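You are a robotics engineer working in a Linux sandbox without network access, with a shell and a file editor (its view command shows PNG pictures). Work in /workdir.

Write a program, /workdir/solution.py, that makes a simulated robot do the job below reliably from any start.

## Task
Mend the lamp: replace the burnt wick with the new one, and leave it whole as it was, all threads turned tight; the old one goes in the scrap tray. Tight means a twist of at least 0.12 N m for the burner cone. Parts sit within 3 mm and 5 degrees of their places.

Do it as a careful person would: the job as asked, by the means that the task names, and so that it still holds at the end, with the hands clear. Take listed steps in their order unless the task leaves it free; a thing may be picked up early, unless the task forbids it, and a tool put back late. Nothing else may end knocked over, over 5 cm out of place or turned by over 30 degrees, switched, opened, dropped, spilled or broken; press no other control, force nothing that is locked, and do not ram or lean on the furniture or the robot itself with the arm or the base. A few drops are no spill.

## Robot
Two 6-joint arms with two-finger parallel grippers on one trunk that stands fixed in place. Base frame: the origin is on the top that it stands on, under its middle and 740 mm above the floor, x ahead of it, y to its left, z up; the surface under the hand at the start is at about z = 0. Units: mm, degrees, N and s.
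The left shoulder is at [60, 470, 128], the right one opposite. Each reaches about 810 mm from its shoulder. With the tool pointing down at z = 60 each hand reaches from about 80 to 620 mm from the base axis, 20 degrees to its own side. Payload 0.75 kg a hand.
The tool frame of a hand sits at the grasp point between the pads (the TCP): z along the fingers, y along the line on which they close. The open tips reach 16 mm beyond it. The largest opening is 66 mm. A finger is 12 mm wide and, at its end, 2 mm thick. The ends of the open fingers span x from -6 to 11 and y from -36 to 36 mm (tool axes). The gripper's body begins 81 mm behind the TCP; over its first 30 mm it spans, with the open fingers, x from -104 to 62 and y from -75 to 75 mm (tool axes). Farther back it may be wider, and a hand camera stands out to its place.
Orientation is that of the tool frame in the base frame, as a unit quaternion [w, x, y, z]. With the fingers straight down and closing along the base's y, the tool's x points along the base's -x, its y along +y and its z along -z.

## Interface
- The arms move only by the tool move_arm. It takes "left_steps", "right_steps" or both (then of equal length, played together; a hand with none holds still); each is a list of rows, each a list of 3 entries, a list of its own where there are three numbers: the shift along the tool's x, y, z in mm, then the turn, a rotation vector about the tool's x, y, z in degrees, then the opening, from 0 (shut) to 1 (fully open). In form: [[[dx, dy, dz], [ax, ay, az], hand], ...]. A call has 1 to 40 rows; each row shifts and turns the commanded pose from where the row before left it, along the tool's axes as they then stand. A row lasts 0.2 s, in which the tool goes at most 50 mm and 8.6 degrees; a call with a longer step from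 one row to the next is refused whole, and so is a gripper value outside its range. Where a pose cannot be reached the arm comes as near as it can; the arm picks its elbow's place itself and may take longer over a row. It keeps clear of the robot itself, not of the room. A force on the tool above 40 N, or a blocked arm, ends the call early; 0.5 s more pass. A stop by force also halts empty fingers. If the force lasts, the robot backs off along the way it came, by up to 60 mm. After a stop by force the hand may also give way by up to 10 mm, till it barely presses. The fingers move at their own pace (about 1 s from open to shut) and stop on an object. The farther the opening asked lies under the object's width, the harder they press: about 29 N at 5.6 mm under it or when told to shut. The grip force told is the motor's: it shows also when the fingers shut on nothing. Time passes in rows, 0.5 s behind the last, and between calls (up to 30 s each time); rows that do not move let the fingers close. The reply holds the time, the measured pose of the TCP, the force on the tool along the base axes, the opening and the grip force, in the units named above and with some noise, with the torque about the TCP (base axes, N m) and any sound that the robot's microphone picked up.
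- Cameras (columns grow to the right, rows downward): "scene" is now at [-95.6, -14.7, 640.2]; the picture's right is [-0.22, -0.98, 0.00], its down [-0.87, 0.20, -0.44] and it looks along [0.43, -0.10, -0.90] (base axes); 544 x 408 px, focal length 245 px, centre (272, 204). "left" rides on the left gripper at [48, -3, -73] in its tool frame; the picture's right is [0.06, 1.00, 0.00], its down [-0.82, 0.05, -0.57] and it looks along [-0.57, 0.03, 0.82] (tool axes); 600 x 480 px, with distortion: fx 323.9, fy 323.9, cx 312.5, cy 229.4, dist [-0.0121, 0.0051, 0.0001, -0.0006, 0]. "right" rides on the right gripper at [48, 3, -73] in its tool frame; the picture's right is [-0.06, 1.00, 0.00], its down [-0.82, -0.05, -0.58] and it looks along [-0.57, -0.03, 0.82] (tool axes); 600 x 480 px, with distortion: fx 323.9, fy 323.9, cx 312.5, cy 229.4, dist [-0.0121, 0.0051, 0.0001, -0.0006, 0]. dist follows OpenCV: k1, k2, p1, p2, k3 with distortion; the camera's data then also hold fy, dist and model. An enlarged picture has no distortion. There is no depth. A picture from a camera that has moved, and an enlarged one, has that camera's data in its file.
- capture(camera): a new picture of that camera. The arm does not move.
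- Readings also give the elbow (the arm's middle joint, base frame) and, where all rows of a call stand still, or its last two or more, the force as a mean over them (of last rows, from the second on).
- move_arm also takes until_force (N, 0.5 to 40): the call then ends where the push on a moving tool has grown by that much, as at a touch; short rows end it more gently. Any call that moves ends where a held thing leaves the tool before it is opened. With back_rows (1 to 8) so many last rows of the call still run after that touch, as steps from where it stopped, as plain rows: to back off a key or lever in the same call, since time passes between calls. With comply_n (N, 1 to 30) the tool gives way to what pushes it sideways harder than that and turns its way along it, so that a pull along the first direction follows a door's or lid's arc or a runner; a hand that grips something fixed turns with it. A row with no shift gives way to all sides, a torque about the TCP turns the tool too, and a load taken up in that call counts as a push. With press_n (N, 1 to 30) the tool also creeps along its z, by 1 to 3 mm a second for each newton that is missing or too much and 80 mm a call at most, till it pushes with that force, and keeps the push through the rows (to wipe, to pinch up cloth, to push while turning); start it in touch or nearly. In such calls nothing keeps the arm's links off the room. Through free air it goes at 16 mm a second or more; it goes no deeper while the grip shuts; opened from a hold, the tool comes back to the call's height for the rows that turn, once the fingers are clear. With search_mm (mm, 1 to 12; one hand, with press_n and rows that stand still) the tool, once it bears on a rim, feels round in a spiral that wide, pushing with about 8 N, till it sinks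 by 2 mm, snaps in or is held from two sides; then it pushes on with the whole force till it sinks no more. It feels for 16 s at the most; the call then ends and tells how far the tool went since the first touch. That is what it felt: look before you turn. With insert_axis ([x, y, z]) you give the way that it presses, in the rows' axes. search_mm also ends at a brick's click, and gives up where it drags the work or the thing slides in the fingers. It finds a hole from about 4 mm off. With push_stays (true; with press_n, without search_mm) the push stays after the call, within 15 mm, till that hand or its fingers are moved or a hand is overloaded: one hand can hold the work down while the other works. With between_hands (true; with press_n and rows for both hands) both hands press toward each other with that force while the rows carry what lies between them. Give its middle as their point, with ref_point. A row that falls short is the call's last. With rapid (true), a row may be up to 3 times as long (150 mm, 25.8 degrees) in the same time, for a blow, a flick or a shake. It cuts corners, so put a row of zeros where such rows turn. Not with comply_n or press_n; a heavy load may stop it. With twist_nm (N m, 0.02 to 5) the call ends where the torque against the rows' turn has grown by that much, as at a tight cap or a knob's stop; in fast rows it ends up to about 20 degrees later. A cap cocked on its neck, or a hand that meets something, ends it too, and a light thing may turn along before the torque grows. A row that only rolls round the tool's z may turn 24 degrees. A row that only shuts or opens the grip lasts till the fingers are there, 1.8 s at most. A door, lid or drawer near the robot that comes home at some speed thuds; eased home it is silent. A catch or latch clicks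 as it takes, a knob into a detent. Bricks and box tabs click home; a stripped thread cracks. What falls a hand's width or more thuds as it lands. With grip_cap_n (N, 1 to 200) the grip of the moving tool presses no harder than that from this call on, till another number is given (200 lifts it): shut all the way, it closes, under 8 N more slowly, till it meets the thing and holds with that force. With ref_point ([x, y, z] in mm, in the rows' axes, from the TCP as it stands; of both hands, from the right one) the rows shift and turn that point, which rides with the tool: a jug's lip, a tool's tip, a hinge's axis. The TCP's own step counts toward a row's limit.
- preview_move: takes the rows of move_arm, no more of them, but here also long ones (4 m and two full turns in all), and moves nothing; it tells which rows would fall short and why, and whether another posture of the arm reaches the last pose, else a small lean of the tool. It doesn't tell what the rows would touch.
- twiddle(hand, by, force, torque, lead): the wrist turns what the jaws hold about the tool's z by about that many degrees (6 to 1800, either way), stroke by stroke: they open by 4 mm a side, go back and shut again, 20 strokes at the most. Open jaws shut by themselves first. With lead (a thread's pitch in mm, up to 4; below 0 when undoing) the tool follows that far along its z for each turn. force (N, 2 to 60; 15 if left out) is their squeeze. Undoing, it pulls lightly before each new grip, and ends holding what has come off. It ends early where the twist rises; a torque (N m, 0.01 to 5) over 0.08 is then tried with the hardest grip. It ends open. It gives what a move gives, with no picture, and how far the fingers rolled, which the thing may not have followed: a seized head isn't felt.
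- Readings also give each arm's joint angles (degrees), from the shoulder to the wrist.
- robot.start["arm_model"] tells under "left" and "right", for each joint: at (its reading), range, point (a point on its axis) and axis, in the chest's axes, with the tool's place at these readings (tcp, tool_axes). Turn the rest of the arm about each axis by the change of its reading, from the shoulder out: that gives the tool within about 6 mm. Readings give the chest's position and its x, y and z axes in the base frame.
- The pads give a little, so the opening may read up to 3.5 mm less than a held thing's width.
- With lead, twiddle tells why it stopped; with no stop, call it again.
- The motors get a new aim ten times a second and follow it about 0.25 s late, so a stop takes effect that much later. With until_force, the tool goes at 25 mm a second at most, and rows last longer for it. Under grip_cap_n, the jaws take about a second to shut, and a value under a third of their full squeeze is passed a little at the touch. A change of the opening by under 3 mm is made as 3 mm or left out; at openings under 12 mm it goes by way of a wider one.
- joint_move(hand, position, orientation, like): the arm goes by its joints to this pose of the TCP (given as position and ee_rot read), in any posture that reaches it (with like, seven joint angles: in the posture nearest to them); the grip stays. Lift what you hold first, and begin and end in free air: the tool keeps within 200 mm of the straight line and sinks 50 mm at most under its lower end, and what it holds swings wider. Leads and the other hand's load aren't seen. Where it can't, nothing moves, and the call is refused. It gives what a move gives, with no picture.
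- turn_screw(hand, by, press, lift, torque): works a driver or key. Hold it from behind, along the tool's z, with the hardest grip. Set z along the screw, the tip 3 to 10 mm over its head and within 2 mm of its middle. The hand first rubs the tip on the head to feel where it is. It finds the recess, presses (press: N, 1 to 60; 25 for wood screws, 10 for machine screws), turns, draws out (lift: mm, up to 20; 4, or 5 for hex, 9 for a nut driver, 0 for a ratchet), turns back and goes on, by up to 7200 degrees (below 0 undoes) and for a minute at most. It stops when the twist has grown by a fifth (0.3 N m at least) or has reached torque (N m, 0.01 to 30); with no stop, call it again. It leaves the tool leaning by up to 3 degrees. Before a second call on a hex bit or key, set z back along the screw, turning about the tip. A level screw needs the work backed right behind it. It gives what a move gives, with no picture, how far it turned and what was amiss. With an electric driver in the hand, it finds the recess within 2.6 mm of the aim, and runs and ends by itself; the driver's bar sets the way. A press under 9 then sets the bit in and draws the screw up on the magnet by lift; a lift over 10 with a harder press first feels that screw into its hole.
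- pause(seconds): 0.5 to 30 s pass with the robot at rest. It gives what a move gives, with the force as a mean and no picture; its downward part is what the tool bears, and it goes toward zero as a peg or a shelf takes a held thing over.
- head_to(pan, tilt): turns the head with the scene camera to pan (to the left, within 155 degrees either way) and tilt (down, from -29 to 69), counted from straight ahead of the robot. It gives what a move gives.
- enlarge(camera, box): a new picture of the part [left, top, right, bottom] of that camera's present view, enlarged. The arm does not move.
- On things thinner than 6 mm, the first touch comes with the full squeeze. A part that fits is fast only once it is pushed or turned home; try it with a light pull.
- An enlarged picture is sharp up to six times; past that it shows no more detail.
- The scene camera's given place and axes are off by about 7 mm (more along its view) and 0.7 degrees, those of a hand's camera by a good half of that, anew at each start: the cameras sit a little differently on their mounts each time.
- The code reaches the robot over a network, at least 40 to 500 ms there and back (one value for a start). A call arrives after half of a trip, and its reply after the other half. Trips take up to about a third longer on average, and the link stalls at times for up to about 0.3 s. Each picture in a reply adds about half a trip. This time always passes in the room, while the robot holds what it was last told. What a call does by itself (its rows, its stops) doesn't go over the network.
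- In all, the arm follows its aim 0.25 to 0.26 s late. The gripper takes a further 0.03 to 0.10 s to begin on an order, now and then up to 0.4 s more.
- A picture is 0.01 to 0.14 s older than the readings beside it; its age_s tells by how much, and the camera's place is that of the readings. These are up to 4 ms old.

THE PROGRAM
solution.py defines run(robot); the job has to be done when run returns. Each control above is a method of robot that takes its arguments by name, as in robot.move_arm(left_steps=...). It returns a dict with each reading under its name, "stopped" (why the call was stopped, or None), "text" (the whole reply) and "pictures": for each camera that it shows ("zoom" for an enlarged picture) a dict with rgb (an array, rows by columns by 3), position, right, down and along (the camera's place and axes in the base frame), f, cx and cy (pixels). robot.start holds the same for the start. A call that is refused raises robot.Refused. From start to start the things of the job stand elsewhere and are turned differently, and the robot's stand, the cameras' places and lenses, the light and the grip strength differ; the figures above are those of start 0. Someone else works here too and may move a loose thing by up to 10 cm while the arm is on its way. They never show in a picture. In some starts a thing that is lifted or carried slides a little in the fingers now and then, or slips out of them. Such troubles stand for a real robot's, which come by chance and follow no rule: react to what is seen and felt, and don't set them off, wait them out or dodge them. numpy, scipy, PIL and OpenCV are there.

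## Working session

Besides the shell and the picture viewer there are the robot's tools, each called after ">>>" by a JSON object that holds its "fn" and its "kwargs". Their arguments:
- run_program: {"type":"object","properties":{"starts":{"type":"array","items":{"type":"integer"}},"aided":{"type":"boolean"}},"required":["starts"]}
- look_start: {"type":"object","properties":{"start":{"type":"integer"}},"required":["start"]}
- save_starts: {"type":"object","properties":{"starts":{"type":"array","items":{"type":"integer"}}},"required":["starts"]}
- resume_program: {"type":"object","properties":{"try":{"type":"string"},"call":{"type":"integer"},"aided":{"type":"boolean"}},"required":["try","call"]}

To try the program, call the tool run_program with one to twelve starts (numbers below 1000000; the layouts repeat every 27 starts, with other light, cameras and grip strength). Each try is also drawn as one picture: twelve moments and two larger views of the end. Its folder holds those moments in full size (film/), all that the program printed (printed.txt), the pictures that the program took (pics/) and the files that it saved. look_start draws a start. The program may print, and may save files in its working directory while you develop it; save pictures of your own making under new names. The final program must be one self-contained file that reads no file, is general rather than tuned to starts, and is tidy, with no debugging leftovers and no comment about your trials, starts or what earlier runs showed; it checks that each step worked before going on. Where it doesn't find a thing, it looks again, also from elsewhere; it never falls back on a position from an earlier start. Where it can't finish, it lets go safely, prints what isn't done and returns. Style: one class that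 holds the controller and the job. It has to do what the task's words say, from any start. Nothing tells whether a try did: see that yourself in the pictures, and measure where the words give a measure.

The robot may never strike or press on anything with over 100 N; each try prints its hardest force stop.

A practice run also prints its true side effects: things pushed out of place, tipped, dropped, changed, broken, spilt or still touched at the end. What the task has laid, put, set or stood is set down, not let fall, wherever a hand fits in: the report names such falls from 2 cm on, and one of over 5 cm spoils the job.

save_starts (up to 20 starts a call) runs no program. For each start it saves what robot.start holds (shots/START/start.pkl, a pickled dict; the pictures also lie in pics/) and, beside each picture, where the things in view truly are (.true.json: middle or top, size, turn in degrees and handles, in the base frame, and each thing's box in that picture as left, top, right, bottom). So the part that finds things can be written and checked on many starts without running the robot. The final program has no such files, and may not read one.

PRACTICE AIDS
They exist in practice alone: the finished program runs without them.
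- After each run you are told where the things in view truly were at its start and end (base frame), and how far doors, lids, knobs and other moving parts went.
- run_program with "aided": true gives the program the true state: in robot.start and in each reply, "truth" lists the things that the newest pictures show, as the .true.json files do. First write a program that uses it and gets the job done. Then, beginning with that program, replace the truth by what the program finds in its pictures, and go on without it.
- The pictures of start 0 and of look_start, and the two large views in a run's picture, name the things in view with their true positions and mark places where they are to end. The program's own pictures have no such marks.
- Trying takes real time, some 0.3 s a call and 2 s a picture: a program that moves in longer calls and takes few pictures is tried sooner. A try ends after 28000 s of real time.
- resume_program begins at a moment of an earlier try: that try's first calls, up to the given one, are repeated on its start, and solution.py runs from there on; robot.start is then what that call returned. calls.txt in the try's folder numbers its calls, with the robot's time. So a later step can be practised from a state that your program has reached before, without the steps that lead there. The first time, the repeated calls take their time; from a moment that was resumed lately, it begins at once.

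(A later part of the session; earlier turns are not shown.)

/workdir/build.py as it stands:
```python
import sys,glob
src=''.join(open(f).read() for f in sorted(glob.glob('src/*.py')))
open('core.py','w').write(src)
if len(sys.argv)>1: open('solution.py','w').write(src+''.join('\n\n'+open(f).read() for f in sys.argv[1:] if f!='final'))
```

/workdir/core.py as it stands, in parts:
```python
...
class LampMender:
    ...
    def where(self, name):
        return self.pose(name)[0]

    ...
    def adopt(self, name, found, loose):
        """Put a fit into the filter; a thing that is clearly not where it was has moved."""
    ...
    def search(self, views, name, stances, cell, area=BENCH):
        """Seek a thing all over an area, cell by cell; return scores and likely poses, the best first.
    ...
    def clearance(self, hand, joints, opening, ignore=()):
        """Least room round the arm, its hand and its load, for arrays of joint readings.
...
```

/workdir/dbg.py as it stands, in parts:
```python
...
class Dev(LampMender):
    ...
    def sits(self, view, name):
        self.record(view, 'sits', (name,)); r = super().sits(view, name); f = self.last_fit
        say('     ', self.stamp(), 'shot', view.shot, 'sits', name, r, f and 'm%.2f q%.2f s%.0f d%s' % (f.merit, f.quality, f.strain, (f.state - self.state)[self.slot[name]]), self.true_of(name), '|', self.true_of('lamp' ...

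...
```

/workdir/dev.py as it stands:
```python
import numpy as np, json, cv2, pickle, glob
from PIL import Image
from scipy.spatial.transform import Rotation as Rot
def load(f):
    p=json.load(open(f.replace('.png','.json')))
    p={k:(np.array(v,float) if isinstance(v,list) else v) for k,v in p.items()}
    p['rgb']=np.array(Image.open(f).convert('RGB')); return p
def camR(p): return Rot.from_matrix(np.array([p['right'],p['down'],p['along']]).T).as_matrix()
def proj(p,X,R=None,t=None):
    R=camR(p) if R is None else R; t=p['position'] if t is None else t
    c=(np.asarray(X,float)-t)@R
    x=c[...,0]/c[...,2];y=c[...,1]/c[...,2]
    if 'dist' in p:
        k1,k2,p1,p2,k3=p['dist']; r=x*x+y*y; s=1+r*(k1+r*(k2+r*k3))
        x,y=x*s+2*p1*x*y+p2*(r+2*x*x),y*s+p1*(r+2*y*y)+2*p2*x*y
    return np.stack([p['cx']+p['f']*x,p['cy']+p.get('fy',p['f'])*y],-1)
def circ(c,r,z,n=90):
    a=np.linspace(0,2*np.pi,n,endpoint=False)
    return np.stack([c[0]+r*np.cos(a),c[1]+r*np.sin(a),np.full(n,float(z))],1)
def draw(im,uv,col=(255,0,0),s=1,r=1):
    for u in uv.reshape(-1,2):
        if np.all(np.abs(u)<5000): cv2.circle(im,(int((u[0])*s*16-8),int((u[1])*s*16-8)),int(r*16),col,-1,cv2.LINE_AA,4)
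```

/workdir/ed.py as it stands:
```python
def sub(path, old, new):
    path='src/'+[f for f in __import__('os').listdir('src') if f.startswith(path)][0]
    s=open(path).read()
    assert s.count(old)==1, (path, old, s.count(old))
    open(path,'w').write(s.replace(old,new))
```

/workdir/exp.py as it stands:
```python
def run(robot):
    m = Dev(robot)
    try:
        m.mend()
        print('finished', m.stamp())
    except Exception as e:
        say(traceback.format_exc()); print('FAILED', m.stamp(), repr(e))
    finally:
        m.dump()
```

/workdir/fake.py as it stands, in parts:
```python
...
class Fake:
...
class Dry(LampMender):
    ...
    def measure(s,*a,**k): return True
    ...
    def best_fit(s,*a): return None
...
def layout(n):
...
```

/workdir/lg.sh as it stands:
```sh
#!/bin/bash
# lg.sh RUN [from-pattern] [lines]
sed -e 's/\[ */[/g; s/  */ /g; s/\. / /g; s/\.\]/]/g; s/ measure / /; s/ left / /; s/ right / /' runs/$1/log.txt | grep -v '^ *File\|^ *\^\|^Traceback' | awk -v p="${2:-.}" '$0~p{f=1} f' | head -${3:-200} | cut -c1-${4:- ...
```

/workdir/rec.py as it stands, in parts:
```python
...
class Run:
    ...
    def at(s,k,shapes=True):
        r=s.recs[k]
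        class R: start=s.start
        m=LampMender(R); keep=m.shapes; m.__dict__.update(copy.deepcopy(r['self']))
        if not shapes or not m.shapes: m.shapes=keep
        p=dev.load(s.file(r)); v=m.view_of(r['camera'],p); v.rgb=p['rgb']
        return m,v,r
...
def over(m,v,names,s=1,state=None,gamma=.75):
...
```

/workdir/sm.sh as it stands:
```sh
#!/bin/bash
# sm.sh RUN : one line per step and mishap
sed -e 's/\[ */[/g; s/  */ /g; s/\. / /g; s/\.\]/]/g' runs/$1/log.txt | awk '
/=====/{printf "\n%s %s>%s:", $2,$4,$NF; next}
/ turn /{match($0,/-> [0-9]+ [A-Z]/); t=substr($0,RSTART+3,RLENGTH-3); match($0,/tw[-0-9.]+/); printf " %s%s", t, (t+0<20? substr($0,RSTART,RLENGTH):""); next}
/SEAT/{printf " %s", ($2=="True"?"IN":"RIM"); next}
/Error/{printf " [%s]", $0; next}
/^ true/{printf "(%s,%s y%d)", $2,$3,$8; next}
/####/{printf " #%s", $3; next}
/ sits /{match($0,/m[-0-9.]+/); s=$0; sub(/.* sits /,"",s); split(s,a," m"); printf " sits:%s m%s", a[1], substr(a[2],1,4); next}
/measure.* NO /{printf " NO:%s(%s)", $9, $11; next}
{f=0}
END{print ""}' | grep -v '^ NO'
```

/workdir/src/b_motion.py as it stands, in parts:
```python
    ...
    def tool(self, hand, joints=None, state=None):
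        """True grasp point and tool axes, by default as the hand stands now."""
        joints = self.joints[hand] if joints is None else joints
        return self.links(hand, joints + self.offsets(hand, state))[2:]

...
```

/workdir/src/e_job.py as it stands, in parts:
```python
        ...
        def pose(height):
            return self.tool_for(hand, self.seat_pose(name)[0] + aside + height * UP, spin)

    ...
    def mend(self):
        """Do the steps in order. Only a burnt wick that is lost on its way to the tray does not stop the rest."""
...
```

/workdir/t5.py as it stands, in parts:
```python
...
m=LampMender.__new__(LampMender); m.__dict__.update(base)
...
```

```bash
cd /workdir && cat > t7.py <<'EOF'
from fake import *
class D(Dry):
    def move(s,h,p,A=None,**k):
        try: super().move(h,p,A,**k)
        except LookupError:
            print('blocked',p,s.tool(h)[0],s.joints[h],k); traceback.print_stack(limit=3); raise
    def travel(s,h,g):
        super().travel(h,g); e=np.linalg.norm(s.tool(h)[0]-s.tool(h,g)[0])
        if e>8: print('travel err',e,g,s.joints[h])
f=Fake(26); m=D(f); f.m=m; f.twists=0; m.T=layout(26); m.note=[]; m.mend()
EOF
python3 t7.py 2>&1 | cut -c1-200
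```

```text
  File "/workdir/core.py", line 1015, in pick
    self.close_on(name, grasp)
  File "/workdir/core.py", line 994, in close_on
    self.move(hand, self.grasp_point(name, axes) + grasp.hover * UP, axes, within=2)
  File "/workdir/t7.py", line 6, in move
    print('blocked',p,s.tool(h)[0],s.joints[h],k); traceback.print_stack(limit=3); raise
travel err 14.469453838136566 [-72.  14.  80.  -0.  86.   3.] [-72.  15.  81.  -0.  86.   3.]
blocked [189.  62. 186.] [189.  62. 200.] [-72.  12.  79.  -0.  87.   3.] {'within': 2}
The lamp or something else has stopped the left hand
travel err 8.133579565150416 [-85.  45.  50.  20.  88. -98.] [-85.  43.  51.  19.  87. -98.]
travel err 10.308920113886549 [-73.   1.  98.   1.  61.  -3.] [-73.   2.  98.   1.  61.  -3.]
The lamp is mended and the burnt wick is in the tray.
```

```bash
cd /workdir && python3 - <<'EOF'
from ed import sub
sub('b','''            if not done or np.linalg.norm(now_point - point) > 14:
''','''            if not done or now_point[2] > point[2] + 6 and self.pressing(hand) > 20:
''')
sub('b','''self.reading[hand + "_contact_force"][2] > 9''','''self.pressing(hand) > 9''')
sub('b','''    def held(self, hand):''','''    def pressing(self, hand):
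        return self.reading[hand + "_contact_force"][2]

    def held(self, hand):''')
EOF
python3 build.py dbg.py exp.py; rm -rf src_025; cp -r src src_025; python3 t5.py 2>&1 | head -0; cat >> t5.py <<'EOF'
m.follow=lambda h,p: print('path',len(p),m.clearance(h,p,11).min()) or True
m.travel(hand,goal)
EOF
python3 t5.py | tail -1; cat runs/02[34]*/log.txt | grep 'move\*\|travel' | grep -o 'F \[[^]]*\]' | tr -d 'F[],' | awk '{if($3>12) n++; if($3>m) m=$3; t++} END{print n,t,m}'
```

```text
path 24 12.77673281087354
6 2454 24.9
```

>>> {"fn": "run_program", "kwargs": {"starts": [13,21,22,23,25,26,31,38,41,46,47,35], "aided": true}}

```text
start 13: the program ran to its end; ended at 1153 s after 621 calls; force stops 0; side effects: none; picture: runs/025_start13/film.png
truly, at the start (base frame, mm): blue lamp base middle [134.0, 180.0, 67.0], turned -86.0 degrees; new wick middle [112.0, 67.0, 26.0], turned -1.0 degrees; glass chimney middle [134.0, 180.0, 175.0], turned -86.0 degrees; lamp shade middle [134.0, 180.0, 165.0], turned -86.0 degrees; scrap tray top [242.0, -218.0, 4.0], turned -83.0 degrees; leaflet middle [387.0, 381.0, 133.0], turned -101.0 degrees; scrap tray middle [242.0, -218.0, 11.0], turned -83.0 degrees
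truly, at the end (base frame, mm): blue lamp base middle [133.0, 186.0, 67.0], turned -89.0 degrees; new wick middle [134.0, 186.0, 126.0], turned 14.0 degrees; glass chimney middle [133.0, 187.0, 175.0], turned -93.0 degrees; lamp shade middle [134.0, 187.0, 165.0], turned -48.0 degrees; burner cone middle [133.0, 186.0, 128.0], turned 47.0 degrees; burnt wick middle [243.0, -217.0, 12.0], turned -173.0 degrees; scrap tray top [242.0, -218.0, 4.0], turned -83.0 degrees; leaflet middle [387.0, 381.0, 133.0], turned -101.0 degrees; scrap tray middle [242.0, -218.0, 11.0], turned -83.0 degrees
The shade is not where it was
The lamp is mended and the burnt wick is in the tray.
finished c621 t1153

start 21: the program ran to its end; ended at 649 s after 394 calls; force stops 0; side effects: none; picture: runs/025_start21/film.png
truly, at the start (base frame, mm): blue lamp base middle [121.0, 164.0, 67.0], turned -72.0 degrees; new wick middle [233.0, 49.0, 26.0], turned 55.0 degrees; glass chimney middle [121.0, 164.0, 175.0], turned -72.0 degrees; lamp shade middle [121.0, 164.0, 165.0], turned -72.0 degrees; scrap tray top [5.0, -155.0, 4.0], turned -116.0 degrees; leaflet middle [327.0, 481.0, 133.0], turned -86.0 degrees
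truly, at the end (base frame, mm): blue lamp base middle [119.0, 166.0, 67.0], turned -71.0 degrees; new wick middle [119.0, 166.0, 126.0], turned 22.0 degrees; glass chimney middle [119.0, 166.0, 175.0], turned -77.0 degrees; lamp shade middle [120.0, 166.0, 165.0], turned -76.0 degrees; burner cone middle [119.0, 166.0, 128.0], turned 73.0 degrees; burnt wick middle [11.0, -141.0, 12.0], turned 142.0 degrees; scrap tray top [5.0, -155.0, 4.0], turned -116.0 degrees; leaflet middle [327.0, 481.0, 133.0], turned -86.0 degrees
The lamp is mended and the burnt wick is in the tray.
finished c394 t649

start 22: the program ran to its end; ended at 727 s after 437 calls; force stops 0; side effects: none; picture: runs/025_start22/film.png
truly, at the start (base frame, mm): blue lamp base middle [65.0, 137.0, 67.0], turned -97.0 degrees; new wick middle [211.0, 74.0, 26.0], turned 94.0 degrees; glass chimney middle [65.0, 137.0, 175.0], turned -97.0 degrees; lamp shade middle [65.0, 137.0, 165.0], turned -97.0 degrees; scrap tray top [160.0, -211.0, 4.0], turned 153.0 degrees; leaflet middle [414.0, 407.0, 133.0], turned -109.0 degrees; scrap tray middle [160.0, -211.0, 11.0], turned 153.0 degrees
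truly, at the end (base frame, mm): blue lamp base middle [64.0, 145.0, 67.0], turned -105.0 degrees; new wick middle [64.0, 145.0, 126.0], turned 41.0 degrees; glass chimney middle [64.0, 145.0, 175.0], turned -103.0 degrees; lamp shade middle [64.0, 147.0, 165.0], turned -113.0 degrees; burner cone middle [64.0, 145.0, 128.0], turned -23.0 degrees; burnt wick middle [153.0, -186.0, 12.0], turned 163.0 degrees; scrap tray top [160.0, -211.0, 4.0], turned 153.0 degrees; leaflet middle [414.0, 407.0, 133.0], turned -109.0 degrees; scrap tray middle [160.0, -211.0, 11.0], turned 153.0 degrees
The lamp is mended and the burnt wick is in the tray.
finished c437 t727

start 23: the program ran to its end; ended at 942 s after 490 calls; force stops 0; side effects: none; picture: runs/025_start23/film.png
truly, at the start (base frame, mm): blue lamp base middle [229.0, 91.0, 67.0], turned -35.0 degrees; new wick middle [114.0, 136.0, 26.0], turned -9.0 degrees; glass chimney middle [229.0, 91.0, 175.0], turned -35.0 degrees; lamp shade middle [229.0, 91.0, 165.0], turned -35.0 degrees; burner cone middle [229.0, 91.0, 128.0], turned -35.0 degrees; scrap tray top [245.0, -206.0, 4.0], turned -103.0 degrees; leaflet middle [350.0, 428.0, 133.0], turned -91.0 degrees; scrap tray middle [245.0, -206.0, 11.0], turned -103.0 degrees
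truly, at the end (base frame, mm): blue lamp base middle [229.0, 90.0, 67.0], turned -36.0 degrees; new wick middle [229.0, 90.0, 126.0], turned 120.0 degrees; glass chimney middle [228.0, 91.0, 175.0], turned -160.0 degrees; lamp shade middle [229.0, 92.0, 165.0], turned -165.0 degrees; burner cone middle [229.0, 90.0, 128.0], turned -176.0 degrees; burnt wick middle [262.0, -225.0, 12.0], turned -55.0 degrees; scrap tray top [245.0, -206.0, 4.0], turned -103.0 degrees; leaflet middle [350.0, 428.0, 133.0], turned -91.0 degrees; scrap tray middle [245.0, -206.0, 11.0], turned -103.0 degrees
The chimney is not where it was
The lamp is mended and the burnt wick is in the tray.
finished c490 t942

start 25: the program ran to its end; ended at 776 s after 412 calls; force stops 0; side effects: none; picture: runs/025_start25/film.png
truly, at the start (base frame, mm): blue lamp base middle [168.0, 216.0, 67.0], turned -101.0 degrees; new wick middle [125.0, -105.0, 26.0], turned -44.0 degrees; glass chimney middle [168.0, 216.0, 175.0], turned -101.0 degrees; lamp shade middle [168.0, 216.0, 165.0], turned -101.0 degrees; scrap tray top [65.0, -239.0, 4.0], turned -110.0 degrees; leaflet middle [396.0, 444.0, 133.0], turned -77.0 degrees
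truly, at the end (base frame, mm): blue lamp base middle [170.0, 219.0, 67.0], turned -105.0 degrees; new wick middle [170.0, 219.0, 126.0], turned -33.0 degrees; glass chimney middle [169.0, 220.0, 175.0], turned -95.0 degrees; lamp shade middle [168.0, 219.0, 165.0], turned -95.0 degrees; burner cone middle [170.0, 219.0, 128.0], turned 61.0 degrees; burnt wick middle [67.0, -236.0, 12.0], turned 167.0 degrees; scrap tray top [65.0, -239.0, 4.0], turned -110.0 degrees; leaflet middle [396.0, 444.0, 133.0], turned -77.0 degrees; scrap tray middle [65.0, -239.0, 11.0], turned -110.0 degrees
The lamp is mended and the burnt wick is in the tray.
finished c412 t776

start 26: the program ran to its end; ended at 790 s after 429 calls; force stops 0; side effects: none; picture: runs/025_start26/film.png
truly, at the start (base frame, mm): blue lamp base middle [190.0, 59.0, 67.0], turned -137.0 degrees; new wick middle [177.0, -66.0, 26.0], turned 72.0 degrees; glass chimney middle [190.0, 59.0, 175.0], turned -137.0 degrees; lamp shade middle [190.0, 59.0, 165.0], turned -137.0 degrees; burner cone middle [190.0, 59.0, 128.0], turned -137.0 degrees; scrap tray top [200.0, -174.0, 4.0], turned -63.0 degrees; scrap tray middle [200.0, -174.0, 11.0], turned -63.0 degrees; leaflet middle [382.0, 422.0, 133.0], turned -77.0 degrees
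truly, at the end (base frame, mm): blue lamp base middle [189.0, 61.0, 67.0], turned -138.0 degrees; new wick middle [189.0, 61.0, 126.0], turned -158.0 degrees; glass chimney middle [188.0, 61.0, 175.0], turned -146.0 degrees; lamp shade middle [187.0, 61.0, 165.0], turned -131.0 degrees; burner cone middle [189.0, 61.0, 128.0], turned 20.0 degrees; burnt wick middle [195.0, -158.0, 12.0], turned -167.0 degrees; scrap tray top [200.0, -175.0, 4.0], turned -63.0 degrees; leaflet middle [382.0, 422.0, 133.0], turned -77.0 degrees; scrap tray middle [200.0, -175.0, 11.0], turned -63.0 degrees
The lamp is mended and the burnt wick is in the tray.
finished c429 t790

start 31: the program ran to its end; ended at 765 s after 476 calls; force stops 0; side effects: none; picture: runs/025_start31/film.png
truly, at the start (base frame, mm): blue lamp base middle [17.0, 138.0, 67.0], turned -91.0 degrees; new wick middle [138.0, -140.0, 8.0], turned -3.0 degrees; glass chimney middle [17.0, 138.0, 175.0], turned -91.0 degrees; lamp shade middle [17.0, 138.0, 165.0], turned -91.0 degrees; burner cone middle [17.0, 138.0, 128.0], turned -91.0 degrees; scrap tray top [195.0, 175.0, 4.0], turned -176.0 degrees; leaflet middle [445.0, 413.0, 133.0], turned -76.0 degrees; scrap tray middle [195.0, 175.0, 11.0], turned -176.0 degrees
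truly, at the end (base frame, mm): blue lamp base middle [17.0, 139.0, 67.0], turned -91.0 degrees; new wick middle [16.0, 139.0, 126.0], turned -106.0 degrees; glass chimney middle [16.0, 139.0, 175.0], turned -151.0 degrees; lamp shade middle [14.0, 139.0, 165.0], turned -93.0 degrees; burner cone middle [17.0, 139.0, 128.0], turned 82.0 degrees; burnt wick middle [198.0, 174.0, 12.0], turned 81.0 degrees; scrap tray top [195.0, 175.0, 4.0], turned -176.0 degrees; leaflet middle [445.0, 413.0, 133.0], turned -76.0 degrees; scrap tray middle [195.0, 175.0, 11.0], turned -176.0 degrees
The lamp is mended and the burnt wick is in the tray.
finished c476 t764

start 38: the program ran to its end; ended at 860 s after 466 calls; force stops 0; side effects: none; picture: runs/025_start38/film.png
truly, at the start (base frame, mm): blue lamp base middle [214.0, 57.0, 67.0], turned -96.0 degrees; new wick middle [16.0, -134.0, 26.0], turned 87.0 degrees; glass chimney middle [214.0, 57.0, 175.0], turned -96.0 degrees; lamp shade middle [214.0, 57.0, 165.0], turned -96.0 degrees; burner cone middle [214.0, 57.0, 128.0], turned -96.0 degrees; burnt wick middle [214.0, 57.0, 126.0], turned -96.0 degrees; scrap tray top [131.0, -297.0, 4.0], turned -172.0 degrees; leaflet middle [410.0, 315.0, 133.0], turned -86.0 degrees; scrap tray middle [131.0, -297.0, 11.0], turned -172.0 degrees
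truly, at the end (base frame, mm): blue lamp base middle [213.0, 59.0, 67.0], turned -91.0 degrees; new wick middle [214.0, 59.0, 126.0], turned 139.0 degrees; glass chimney middle [214.0, 60.0, 175.0], turned -106.0 degrees; lamp shade middle [211.0, 59.0, 165.0], turned 54.0 degrees; burner cone middle [213.0, 59.0, 128.0], turned 55.0 degrees; burnt wick middle [135.0, -294.0, 12.0], turned -83.0 degrees; scrap tray top [130.0, -297.0, 4.0], turned -172.0 degrees; leaflet middle [410.0, 315.0, 133.0], turned -86.0 degrees; scrap tray middle [130.0, -297.0, 11.0], turned -172.0 degrees
The shade is not where it was
The lamp is mended and the burnt wick is in the tray.
finished c466 t859

start 41: the program ran to its end; ended at 1018 s after 555 calls; force stops 0; side effects: none; picture: runs/025_start41/film.png
truly, at the start (base frame, mm): blue lamp base middle [83.0, 153.0, 67.0], turned -85.0 degrees; new wick middle [206.0, 50.0, 26.0], turned 154.0 degrees; glass chimney middle [83.0, 153.0, 175.0], turned -85.0 degrees; lamp shade middle [83.0, 153.0, 165.0], turned -85.0 degrees; scrap tray top [230.0, -193.0, 4.0], turned -122.0 degrees; leaflet middle [421.0, 439.0, 133.0], turned -93.0 degrees; scrap tray middle [230.0, -193.0, 11.0], turned -122.0 degrees
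truly, at the end (base frame, mm): blue lamp base middle [84.0, 158.0, 67.0], turned -82.0 degrees; new wick middle [84.0, 157.0, 126.0], turned 122.0 degrees; glass chimney middle [83.0, 157.0, 175.0], turned -90.0 degrees; lamp shade middle [85.0, 157.0, 168.0], turned -110.0 degrees; burner cone middle [84.0, 158.0, 128.0], turned 75.0 degrees; burnt wick middle [262.0, 351.0, 26.0], turned 67.0 degrees; scrap tray top [230.0, -193.0, 4.0], turned -122.0 degrees; leaflet middle [421.0, 439.0, 133.0], turned -93.0 degrees; scrap tray middle [230.0, -193.0, 11.0], turned -122.0 degrees
The lamp is not where it was
The tray is not where it was
The tray is not where it was
The tray is not where it was
The tray is not where it was
The tray is not where it was
The tray is not where it was
The tray is not where it was
The tray is not where it was
The tray is not where it was
The tray is not where it was
Trouble: the burnt wick could not be brought to the tray
Not done: burnt wick to the tray
finished c555 t1018

start 46: the program ran to its end; ended at 671 s after 386 calls; force stops 0; side effects: none; picture: runs/025_start46/film.png
truly, at the start (base frame, mm): blue lamp base middle [138.0, 105.0, 67.0], turned -51.0 degrees; new wick middle [272.0, 1.0, 26.0], turned -12.0 degrees; glass chimney middle [138.0, 105.0, 175.0], turned -51.0 degrees; lamp shade middle [138.0, 105.0, 165.0], turned -51.0 degrees; scrap tray top [212.0, -215.0, 4.0], turned -125.0 degrees; leaflet middle [332.0, 464.0, 133.0], turned -77.0 degrees; scrap tray middle [212.0, -215.0, 11.0], turned -125.0 degrees
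truly, at the end (base frame, mm): blue lamp base middle [137.0, 109.0, 67.0], turned -51.0 degrees; new wick middle [137.0, 109.0, 126.0], turned -37.0 degrees; glass chimney middle [137.0, 110.0, 175.0], turned -57.0 degrees; lamp shade middle [139.0, 110.0, 165.0], turned -69.0 degrees; burner cone middle [137.0, 109.0, 128.0], turned 115.0 degrees; burnt wick middle [211.0, -192.0, 12.0], turned 24.0 degrees; scrap tray top [212.0, -215.0, 4.0], turned -125.0 degrees; leaflet middle [332.0, 464.0, 133.0], turned -77.0 degrees; scrap tray middle [212.0, -215.0, 11.0], turned -125.0 degrees
The lamp is mended and the burnt wick is in the tray.
finished c386 t671

start 47: the program ran to its end; ended at 753 s after 453 calls; force stops 0; side effects: none; picture: runs/025_start47/film.png
truly, at the start (base frame, mm): blue lamp base middle [188.0, -4.0, 67.0], turned -59.0 degrees; new wick middle [173.0, 135.0, 26.0], turned -91.0 degrees; glass chimney middle [188.0, -4.0, 175.0], turned -59.0 degrees; lamp shade middle [188.0, -4.0, 165.0], turned -59.0 degrees; scrap tray top [122.0, -192.0, 4.0], turned -82.0 degrees; scrap tray middle [122.0, -192.0, 11.0], turned -82.0 degrees
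truly, at the end (base frame, mm): blue lamp base middle [188.0, -11.0, 67.0], turned -62.0 degrees; new wick middle [189.0, -11.0, 126.0], turned -110.0 degrees; glass chimney middle [189.0, -10.0, 175.0], turned -55.0 degrees; lamp shade middle [189.0, -12.0, 165.0], turned -54.0 degrees; burnt wick middle [121.0, -193.0, 12.0], turned 83.0 degrees; scrap tray top [123.0, -192.0, 4.0], turned -82.0 degrees; leaflet middle [331.0, 515.0, 133.0], turned -87.0 degrees; scrap tray middle [123.0, -192.0, 11.0], turned -82.0 degrees
The lamp is mended and the burnt wick is in the tray.
finished c453 t753

start 35: the program ran to its end; ended at 690 s after 436 calls; force stops 0; side effects: none; picture: runs/025_start35/film.png
truly, at the start (base frame, mm): blue lamp base middle [26.0, 134.0, 67.0], turned -72.0 degrees; new wick middle [127.0, 142.0, 26.0], turned -42.0 degrees; glass chimney middle [26.0, 134.0, 175.0], turned -72.0 degrees; lamp shade middle [26.0, 134.0, 165.0], turned -72.0 degrees; burner cone middle [26.0, 134.0, 128.0], turned -72.0 degrees; scrap tray top [201.0, -198.0, 4.0], turned -75.0 degrees; leaflet middle [332.0, 429.0, 133.0], turned -94.0 degrees; scrap tray middle [201.0, -198.0, 11.0], turned -75.0 degrees
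truly, at the end (base frame, mm): blue lamp base middle [28.0, 137.0, 67.0], turned -69.0 degrees; new wick middle [28.0, 138.0, 126.0], turned -108.0 degrees; glass chimney middle [27.0, 137.0, 175.0], turned -132.0 degrees; lamp shade middle [28.0, 137.0, 165.0], turned -117.0 degrees; burner cone middle [28.0, 137.0, 128.0], turned 98.0 degrees; burnt wick middle [195.0, -180.0, 12.0], turned -176.0 degrees; scrap tray top [201.0, -198.0, 4.0], turned -75.0 degrees; leaflet middle [332.0, 429.0, 133.0], turned -94.0 degrees; scrap tray middle [201.0, -198.0, 11.0], turned -75.0 degrees
The shade has slipped out of the fingers
The lamp is mended and the burnt wick is in the tray.
finished c436 t690
```

```bash
cd /workdir && for s in 13 41 23 38 35 31; do echo "--- $s"; ./sm.sh 025_start$s | sed -e 's/ [0-9]* [TF](\[[^)]*)//g' | cut -c1-300; done; ./lg.sh 025_start41 "shade lamp" 60 200 | grep -v 'relax\|choose' | sed -e 's/Tz [-0-9.]* w [0-9.]* q.*//; s/ tcp \[[^]]*\]//' | cut -c1-190 | tail -22
```

```text
--- 13
c14 shade>table:
c44 chimney>table:
c71 cone>table:
c141 burnt>tray:
c173 new>lamp: IN sits:new wick True m0.49
c222 cone>lamp: IN  8 Ttw0.24([132,186] y-89) sits:cone True m0.53
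c318 chimney>lamp: IN sits:chimney True m0.53
c359 shade>lamp: NO:shade(m-0.00) #shade sits:shade False m0.16 NO:shade(None) NO:shade(None) RIM RIM RIM RIM RIM RIM RIM RIM IN sits:shade True m0.76
--- 41
c13 shade>table: NO:lamp(m0.19) #lamp NO:lamp(m0.45) NO:lamp(m0.36) NO:lamp(m0.22)
c68 chimney>table:
c98 cone>table:
c178 burnt>tray: NO:tray(m0.12) #tray NO:tray(m0.08) #tray NO:tray(m0.08) #tray NO:tray(m0.35) NO:tray(m0.20) #tray NO:tray(m0.01) #tray NO:tray(m0.12) #tray NO:tray(m0.04) #tray NO:tray(m0.37) NO:tray(m0.18) #tray NO:tray(m0.11) #tray NO:tray(m0.02)
% ',>place): [ raise RuntimeError(f"the {name} could not be brought to the {place}")] [RuntimeError: the burnt wick could not be brought to the tray]
c332 new>lamp: IN sits:new wick True m0.47
c380 cone>lamp: IN  8 Ttw0.10([84,158] y-82) 5 Ttw0.30([84,158] y-82) sits:cone True m0.53
c472 chimney>lamp: IN sits:chimney True m0.55
c510 shade>lamp: IN sits:shade True m0.72
--- 23
c14 shade>table:
c44 chimney>table: NO:chimney(m0.08) #chimney sits:chimney False m0.16 NO:chimney(None) NO:chimney(m0.45) NO:chimney(None)
c115 cone>table:
c195 burnt>tray:
c258 new>lamp: IN sits:new wick True m0.47
c306 cone>lamp: IN  8 Ttw0.06([229,90] y-37) 5 Ttw0.21([229,90] y-36) sits:cone True m0.53
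c405 chimney>lamp: IN sits:chimney True m0.54
c447 shade>lamp: IN sits:shade True m0.74
--- 38
c15 shade>table:
c43 chimney>table:
c71 cone>table:
c144 burnt>tray:
c203 new>lamp: IN sits:new wick True m0.55
c251 cone>lamp: IN  8 Ttw0.14([213,59] y-92) 5 Ttw0.11([213,59] y-91) 5 Ttw0.26([213,59] y-91) sits:cone True m0.53
c354 chimney>lamp: IN sits:chimney True m0.50
c398 shade>lamp: NO:shade(m-0.00) #shade sits:shade False m0.17 NO:shade(m0.35) IN sits:shade True m0.80
--- 35
c13 shade>table:
c41 chimney>table:
c71 cone>table:
c147 burnt>tray:
c177 new>lamp: IN sits:new wick True m0.34
c216 cone>lamp: IN  8 Ttw0.22([28,138] y-69) sits:cone True m0.45
c308 chimney>lamp: IN sits:chimney True m0.49
c350 shade>lamp:  #shade sits:shade False m0.16 IN sits:shade True m0.76
--- 31
c13 shade>table:
c41 chimney>table:
c67 cone>table:
c139 burnt>tray:
c171 new>lamp: IN sits:new wick True m0.50
c275 cone>lamp: IN  7 Ttw0.28([17,140] y-91) sits:cone True m0.58
c368 chimney>lamp: RIM IN sits:chimney True m0.56
c428 shade>lamp: IN sits:shade True m0.75
 c519 t963 move*2 err [0.3 -0.3 -0.9] F [-9.0, 10.6, -1.6] 
 c520 t963 shot 119 rec 249 shade ok m0.74 q0.74 s1 [317.7 125.1 -0 ] d[-0.1 0.2 -0 ] true [331 138] z0 tilt 0 yaw -69.0
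 c522 t966 squeeze 19.8 F [7.7, -9.4, 7.5] 
 c523 t968 move*1 err [-0.6 1.5 -6.4] F [0.0, 0.8, -8.8] 
 c524 t973 travel err [-0.9 2.5 0.7] F [2.5, -6.0, 4.3] 
 c525 t973 shot 120 rec 251 lamp ok m0.50 q0.51 s3 [70.1 156.1 0 ] d[1 2.1 0 ] true [84 158] z0 tilt 0 yaw -82.0
 c526 t979 travel err [-0.2 -3.3 -6.9] F [2.6, -13.0, 8.9] 
 c527 t979 shot 121 rec 253 shade ok m0.68 q0.68 s0 [70.2 154.1 242.2] d[-0.5 -0.1 -0 ] inhand [2.5 -0.1 78.9] rot [0.1 -0.5] true [85 155] z241 tilt 1 yaw -113.0
 c531 t984 move*4 err [-0.3 0.9 0.3] F [-1.7, 10.0, -11.8] 
 c536 t992 move*5 err [-1.2 -0.6 -0.4] F [1.3, -12.7, 4.2] 
 c537 t992 shot 122 rec 255 shade ok m0.63 q0.64 s0 [68.6 155.1 141.6] d[0.1 -0 0 ] inhand [2.6 -0.1 79 ] rot [0.1 -0.4] true [85 157] z141 tilt 0 yaw -113.0
 c542 t998 move*5 err [0.9 -0.1 -1.3] F [0.3, -10.5, 0.1] 
 c543 t999 feel 6.2 err [1.1 -0.8 8.4] F [0.2, -9.9, 4.5] 
 c544 t1000 feel 3.7 err [0.1 -0.7 5.8] F [-0.5, -4.5, 9.7] 
 c545 t1001 feel 1.2 err [-0.8 -0.2 3.3] F [-0.5, -6.1, 15.4] 
 c546 t1002 feel -1.3 err [-1.3 0.1 3 ] F [-1.7, -4.8, 19.2] 
 SEAT True
 c549 t1008 move*1 err [-0.3 1.5 2.6] F [0.2, 10.3, -9.0] 
 c551 t1009 shot 123 rec 258 lamp ok m0.37 q0.37 s1 [69.3 156.3 0 ] d[-0.9 0.3 0 ] true [84 158] z0 tilt 0 yaw -82.0
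 c551 t1009 shot 123 sits shade True m0.72 q0.75 s10 d[1.2 -1.3 1.9 -2.2 -2.7 0 ] true [85 157] z126 tilt 4 yaw -110.0 | true [84 158] z0 tilt 0 yaw -82.0
 c553 t1013 move*1 err [0 -0.4 -2 ] F [-0.9, 11.2, -10.2] 
 c555 t1018 travel err [-0 2.3 0.7] F [6.0, -0.4, 6.1] 
```

```bash
cd /workdir && ./lg.sh 025_start13 "shade lamp" 400 220 | grep 'shot\|SEAT\|search\|grasp' | sed -e 's/ rec [0-9]*//; s/ t[0-9]* / /' | cut -c1-175 | awk 'NR<32 || NR>52'
```

```text
 grasp 0.0 z [-0.0, -0.0, -1.0] hover 40 lift 40
 c362 shot 63 shade NO m-0.00 q0.05 s16 [280.5 58.8 -0 ] d[0 0 0] true [369 76] z0 tilt 0 yaw -72.0
 c368 shot 64 lamp ok m0.45 q0.45 s0 [127.2 185.9 0 ] d[0 0 -0] true [132 186] z0 tilt 0 yaw -89.0
 c368 shot 64 sits shade False m0.16 q0.21 s18 d[-3.5 -2.5 -0.4 -2.1 0.4 0 ] true [369 76] z0 tilt 0 yaw -72.0 | true [132 186] z0 tilt 0 yaw -89.0
 search shade 9s [(np.float64(1.14), [366.0, 77.0, -0.0]), (np.float64(0.58), [347.0, 258.0, -0.0]), (np.float64(0.55), [142.0, 143.0, 0.0]), (np.float64(0.53), [174.0, 124.0,
 c382 shot 65 shade ok m0.58 q0.58 s1 [362.6 69.7 -0 ] d[-3.7 -7.3 -0 ] true [369 76] z0 tilt 0 yaw -72.0
 c382 shot 66 shade ok m0.69 q0.69 s2 [363 69.3 -0 ] d[0.4 -0.3 -0 ] true [369 76] z0 tilt 0 yaw -72.0
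 c382 shot 67 shade NO None [363 69.3 -0 ] d[0 0 0] true [369 76] z0 tilt 0 yaw -72.0
 c382 shot 68 shade ok m0.68 q0.69 s4 [369.2 75.4 -0 ] d[6.2 6.1 -0 ] true [369 76] z0 tilt 0 yaw -72.0
 c382 shot 69 shade NO None [369.2 75.4 -0 ] d[0 0 0] true [369 76] z0 tilt 0 yaw -72.0
 c382 shot 70 scene shade ok m0.77 q0.77 s2 [367.2 76.3 -0 ] d[-2 0.8 -0 ] true [369 76] z0 tilt 0 yaw -72.0
 grasp 0.8 z [0.0, 0.0, -1.0] hover 40 lift 40
 c386 shot 71 shade ok m0.81 q0.82 s2 [360 67.9 -0 ] d[-7.2 -8.3 -0 ] true [369 76] z0 tilt 0 yaw -72.0
 c388 shot 72 shade ok m0.83 q0.83 s0 [359.9 67.9 -0 ] d[-0.1 -0.1 -0 ] true [369 76] z0 tilt 0 yaw -72.0
 c393 shot 73 shade ok m0.76 q0.76 s0 [359.9 67.9 -0 ] d[-0 -0 -0] true [369 76] z0 tilt 0 yaw -72.0
 c398 shot 74 lamp ok m0.55 q0.55 s1 [130.2 187 0 ] d[2.6 0.7 -0 ] true [132 186] z0 tilt 0 yaw -89.0
 c400 shot 75 shade ok m0.65 q0.66 s1 [132.1 185.6 244.7] d[-0.1 0.2 -0.2] inhand [0.6 0.2 79 ] rot [-0.1 -0 ] true [137 185] z241 tilt 1 yaw -52.0
 c406 shot 76 shade ok m0.67 q0.68 s0 [130.3 187.5 141.4] d[0.1 0 -0 ] inhand [0.7 0.2 79 ] rot [-0.1 0.1] true [136 188] z139 tilt 1 yaw -52.0
 SEAT False
 c418 shot 77 lamp ok m0.56 q0.56 s0 [130.3 187 0 ] d[0 0 -0] true [132 186] z0 tilt 0 yaw -89.0
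 c420 shot 78 shade ok m0.45 q0.45 s1 [129.6 188.1 243.9] d[1.6 0 -0.8] inhand [2.3 0.3 78.2] rot [-0.2 1.3] true [135 187] z239 tilt 3 yaw -52.0
 c425 shot 79 shade ok m0.47 q0.47 s1 [129.2 187.9 141.3] d[0 0.1 0 ] inhand [2.3 0.3 78.2] rot [-0.3 1.3] true [135 189] z138 tilt 2 yaw -52.0
 SEAT False
 c437 shot 80 lamp ok m0.56 q0.56 s0 [130.3 187 0 ] d[0 0 0] true [132 186] z0 tilt 0 yaw -89.0
 c439 shot 81 shade ok m0.32 q0.33 s2 [131.6 181.9 245.2] d[-2.2 0.1 0.7] inhand [0.1 0.4 78.9] rot [-0.3 0.3] true [137 185] z241 tilt 3 yaw -52.0
 c447 shot 82 shade ok m0.38 q0.39 s2 [131.1 189.2 143.7] d[2.9 0.1 -0.8] inhand [3 0.5 78.1] rot [-0.4 2.2] true [138 190] z138 tilt 4 yaw -52.0
 SEAT False
 c459 shot 83 lamp ok m0.56 q0.56 s0 [130.3 187 0 ] d[0 0 0] true [132 186] z0 tilt 0 yaw -89.0
 c461 shot 84 shade ok m0.35 q0.36 s3 [132.3 189.5 247.1] d[3.4 0 -1.1] inhand [6.4 0.5 77 ] rot [-0.5 4.5] true [139 187] z241 tilt 3 yaw -52.0
 c470 shot 85 shade ok m0.40 q0.41 s1 [131.1 187.7 141.8] d[-0 0 0] inhand [6.4 0.6 77 ] rot [-0.5 4.5] true [138 188] z136 tilt 3 yaw -53.0
 SEAT False
 SEAT False
 c593 shot 103 lamp ok m0.58 q0.58 s0 [129.9 187 0 ] d[-0 0 0] true [132 186] z0 tilt 0 yaw -89.0
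 c595 shot 104 shade ok m0.40 q0.41 s3 [128.2 187.8 246.1] d[2.5 0 -1.3] inhand [5.9 -0 77.9] rot [-0.2 1.6] true [134 186] z242 tilt 2 yaw -49.0
 c602 shot 105 shade ok m0.41 q0.42 s1 [128.9 187.1 142.3] d[0.1 0.1 0 ] inhand [5.9 0.1 77.9] rot [-0.2 1.7] true [135 188] z139 tilt 2 yaw -48.0
 SEAT True
 c617 shot 106 lamp ok m0.46 q0.46 s0 [129.6 186.8 0 ] d[-0.3 -0.2 0 ] true [133 186] z0 tilt 0 yaw -89.0
 c617 shot 106 sits shade True m0.76 q0.76 s0 d[0.1 0.2 0.2 0.2 0.2 0 ] true [134 187] z127 tilt 0 yaw -48.0 | true [133 186] z0 tilt 0 yaw -89.0
```

```bash
cd /workdir && cat > t8.py <<'EOF'
import re,glob,sys,numpy as np
np.set_printoptions(precision=1,suppress=True,linewidth=200)
rows={}
for f in sorted(sum((glob.glob('runs/%s*/log.txt'%p) for p in sys.argv[1:]),[])):
    name=None; last=None
    for l in open(f):
        if l.startswith('====='): name=' '.join(l.split()[3:-1])
        m=re.search(r'feel ([-0-9.]+) .*err \[([^]]*)\]',l)
        if m: last=float(m.group(2).split()[2])
        if 'SEAT' in l: rows.setdefault((name,'True' in l),[]).append(last)
        m=re.search(r'sits (.*) True m([0-9.]+).* d\[([^]]*)\].*?tilt (\d+)',l)
        if m:
            d=np.array(m.group(3).split(),float); rows.setdefault((name,'tilt'),[]).append(round(np.hypot(d[3],d[4]),1)); rows.setdefault((name,'dz'),[]).append(d[2]);  rows.setdefault((name,'truetilt'),[]).append(int(m.group(4)))
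for k in sorted(rows,key=str): a=np.sort(rows[k]); print(k,len(a),a[:3],np.median(a),a[-6:])
EOF
python3 t8.py 023 024 025
```

```text
('chimney', 'dz') 36 [-0.3 -0.2 -0.1] 0.2 [0.5 0.5 0.5 0.5 0.6 0.6]
('chimney', 'tilt') 36 [0.1 0.1 0.1] 0.25 [0.4 0.4 0.4 0.5 0.5 0.5]
('chimney', 'truetilt') 36 [0 0 0] 0.0 [0 0 0 0 0 0]
('chimney', False) 14 [6.2 7.2 7.9] 9.25 [ 9.5  9.5  9.5  9.8 10.2 10.4]
('chimney', True) 36 [-4.2 -4.2 -4.1] 0.1 [0.5 0.6 0.6 0.7 0.8 1. ]
('cone', 'dz') 36 [-0.1  0.1  0.2] 0.55 [0.9 1.  1.  1.1 1.1 1.2]
('cone', 'tilt') 36 [0.9 0.9 0.9] 1.7000000000000002 [2.3 2.4 2.6 2.6 2.7 2.8]
('cone', 'truetilt') 36 [0 0 0] 0.0 [0 0 0 0 0 0]
('cone', False) 2 [3.  5.5] 4.25 [3.  5.5]
('cone', True) 36 [-2.6 -1.7 -1.1] 0.7 [1.7 1.8 1.9 1.9 2.1 2.3]
('new wick', 'dz') 36 [1.7 1.7 1.8] 2.5 [3.2 3.3 3.4 3.5 3.5 3.6]
('new wick', 'tilt') 36 [0.  0.1 0.2] 0.7 [0.9 0.9 1.1 1.1 1.2 1.2]
('new wick', 'truetilt') 36 [0 0 0] 0.0 [0 0 0 0 0 0]
('new wick', False) 3 [16.3 18.1 18.8] 18.1 [16.3 18.1 18.8]
('new wick', True) 36 [-4.3 -3.6 -3.5] -1.35 [0.  0.1 0.3 1.5 4.1 4.6]
('shade', 'dz') 36 [-1.7 -1.1 -1. ] 0.2 [0.6 0.7 0.7 0.7 1.  1.9]
('shade', 'tilt') 36 [0.1 0.1 0.1] 0.3 [0.7 0.7 0.8 0.8 1.  3.5]
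('shade', 'truetilt') 36 [0 0 0] 0.0 [0 0 0 0 0 4]
('shade', False) 8 [6.  6.  6.3] 7.05 [6.3 7.  7.1 7.4 7.6 7.7]
('shade', True) 36 [-3.2 -2.6 -1.8] 0.0 [0.9 1.  1.2 1.3 1.4 3. ]
```

```bash
cd /workdir && cat > t6.py <<'EOF'
from rec import *
import sys
ims=[]
for run in sys.argv[1:]:
    R=Run(run)
    c0=R.L['points']['seat_shade'][0] if 0 else R.L['points']['shade>lamp'][0]
    ks=[k for k,r in enumerate(R.recs) if r['what']=='measure' and r['args'][0]=='shade' and r['call']>c0 and r['self']['things']['shade'].hand]
    for k in ks[:2]:
        m,v,r=R.at(k); m.measure(v,'shade',25,loose=(3,0,6,0,3,0))
        ims.append(over(m,v,['lamp'])[:400,60:560])
cv2.imwrite('v.png',np.vstack([np.hstack(ims[0::2]),np.hstack(ims[1::2])])[...,::-1])
EOF
python3 t6.py 025_start13 025_start41 025_start46
```

```text
(no output)
```

View /workdir/v.png

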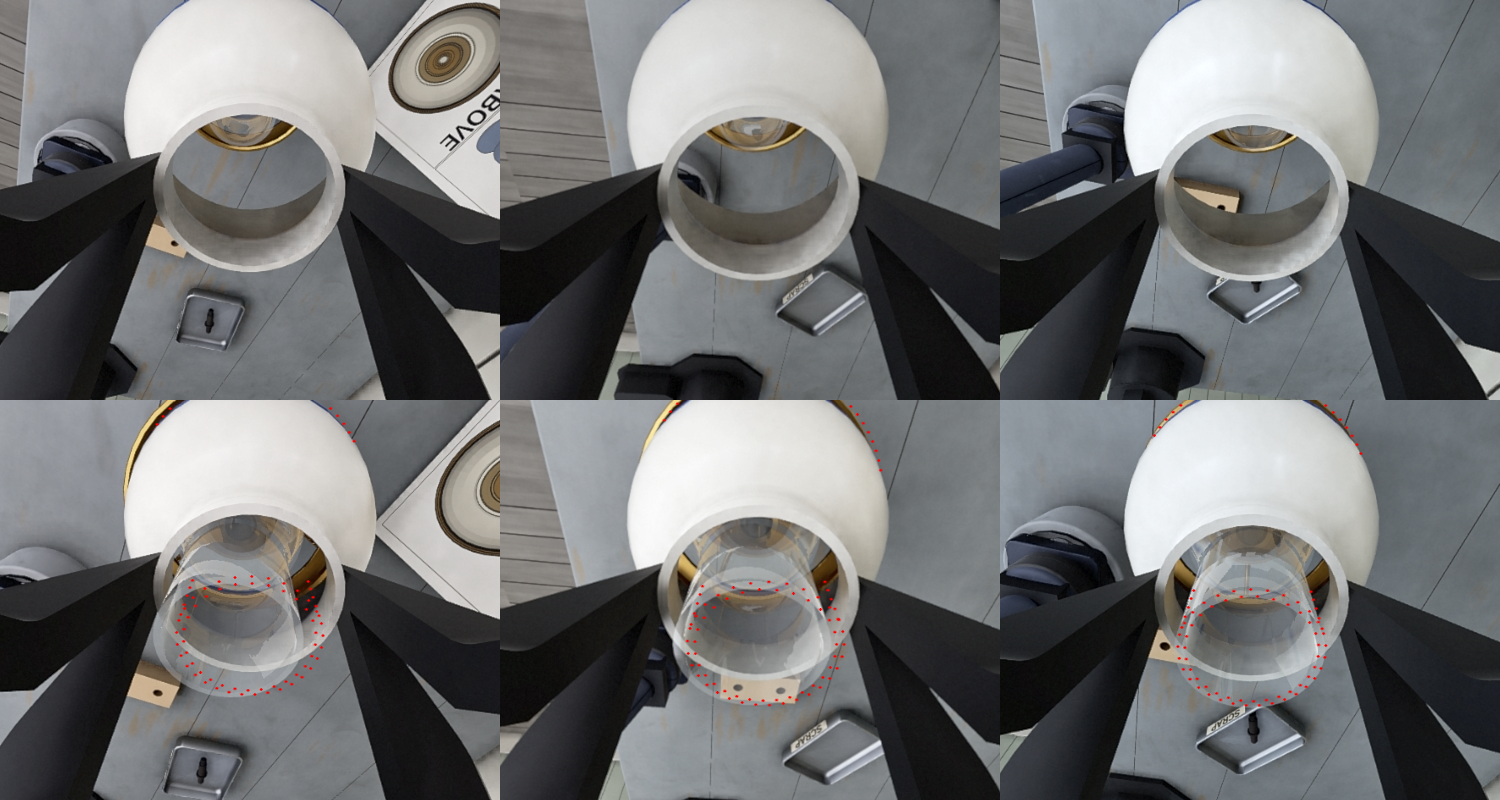

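```bash
cd /workdir && cat > t9.py <<'EOF'
from rec import *
import sys,glob
out=[]
for run in sorted(sum((glob.glob('runs/%s*'%p) for p in sys.argv[1:]),[])):
    R=Run(run[5:])
    c0=R.L['points']['shade>lamp'][0]
    ks=[k for k,r in enumerate(R.recs) if r['what']=='measure' and r['args'][0]=='shade' and r['call']>c0 and r['self']['things']['shade'].hand]
    for k in ks:
        m,v,r=R.at(k)
        if m.where('shade')[2]>160: continue
        m.measure(v,'shade',25,loose=(3,0,6,0,3,0))
        T=r['truth']; true=np.subtract(T['lamp shade']['centre'],T['blue lamp base']['centre'])[:2]
        def rel():
            p,A=m.pose('shade'); return (p+38*A[:,2]-m.where('lamp'))[:2]
        a=rel(); f=m.best_fit(v,'lamp',30,(3,3,0,0,0,0)); m.adopt('lamp',f,(3,3,0,0,0,0)); b=rel()
        out.append(np.r_[a-true,b-true,f.merit]); 
        if np.abs(out[-1][:4]).max()>1.8 or f.merit<.25: print(run[5:],k,(a-true).round(1),(b-true).round(1),'m%.2f q%.2f s%.0f'%(f.merit,f.quality,f.strain))
out=np.array(out); print(len(out),out.mean(0),out.std(0),np.percentile(out[:,4],(0,10,50)))
EOF
python3 t9.py 023 024 025
```

```text
023_start2 147 [-2.5 -0. ] [-0.   0.1] m0.48 q0.48 s1
023_start20 165 [-1.2  2. ] [-0.2  1.1] m0.39 q0.39 s0
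024_start11 159 [2.2 0.4] [1.2 0.4] m0.42 q0.42 s0
024_start21 151 [-2.5 -0.6] [-1.3 -0.6] m0.38 q0.38 s1
025_start13 166 [-4.  -1.6] [ 0.7 -0.2] m0.45 q0.46 s3
025_start13 172 [-4.3 -2.2] [ 0.3 -0.4] m0.40 q0.41 s3
025_start13 178 [-4.9 -3.1] [-0.4 -1.2] m0.48 q0.49 s3
025_start13 184 [-5.2 -1.3] [-1.   0.6] m0.43 q0.44 s2
025_start13 190 [-5.1 -1.4] [-0.8  0.6] m0.42 q0.43 s2
025_start13 196 [-5.1 -1.8] [-0.7  0.4] m0.43 q0.44 s3
025_start13 202 [-4.4 -2. ] [-0.   0.5] m0.49 q0.50 s2Traceback (most recent call last):
  File "/workdir/t9.py", line 15, in <module>
    a=rel(); f=m.best_fit(v,'lamp',30,(3,3,0,0,0,0)); m.adopt('lamp',f,(3,3,0,0,0,0)); b=rel()
                                                      ~~~~~~~^^^^^^^^^^^^^^^^^^^^^^^^
  File "/workdir/core.py", line 635, in adopt
    free, unit = found.free, np.eye(len(found.free))
                 ^^^^^^^^^^
AttributeError: 'NoneType' object has no attribute 'free'
```

```bash
cd /workdir && sed -i "s/f=m.best_fit(v,'lamp',30,(3,3,0,0,0,0)); /f=m.best_fit(v,'lamp',30,(3,3,0,0,0,0))\n        if not f: print('none',run,k,m.where('shade')); continue\n        /" t9.py && python3 t9.py 023 024 025 | grep -v 025_start13.1
```

```text
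023_start2 147 [-2.5 -0. ] [-0.   0.1] m0.48 q0.48 s1
023_start20 165 [-1.2  2. ] [-0.2  1.1] m0.39 q0.39 s0
024_start11 159 [2.2 0.4] [1.2 0.4] m0.42 q0.42 s0
024_start21 151 [-2.5 -0.6] [-1.3 -0.6] m0.38 q0.38 s1
025_start13 202 [-4.4 -2. ] [-0.   0.5] m0.49 q0.50 s2
none runs/025_start13 204 [281.08  60.88  43.69]
025_start13 218 [-3.7 -2.5] [ 0.6 -0.7] m0.38 q0.39 s4
025_start13 224 [-4.1 -1.6] [-0.3  0.1] m0.40 q0.41 s3
025_start21 149 [-2.3 -0.6] [ 0.9 -0.1] m0.44 q0.45 s2
025_start31 175 [ 2.5 -0.5] [ 0.4 -1. ] m0.42 q0.43 s2
025_start41 255 [-2.5  0.2] [ 0.4 -0.1] m0.45 q0.45 s2
025_start47 155 [-1.8  2.5] [-0.8  1.4] m0.30 q0.30 s0
44 [-1.16 -0.47  0.15 -0.07  0.42] [2.07 1.07 0.71 0.55 0.04] [0.3  0.38 0.42]
```

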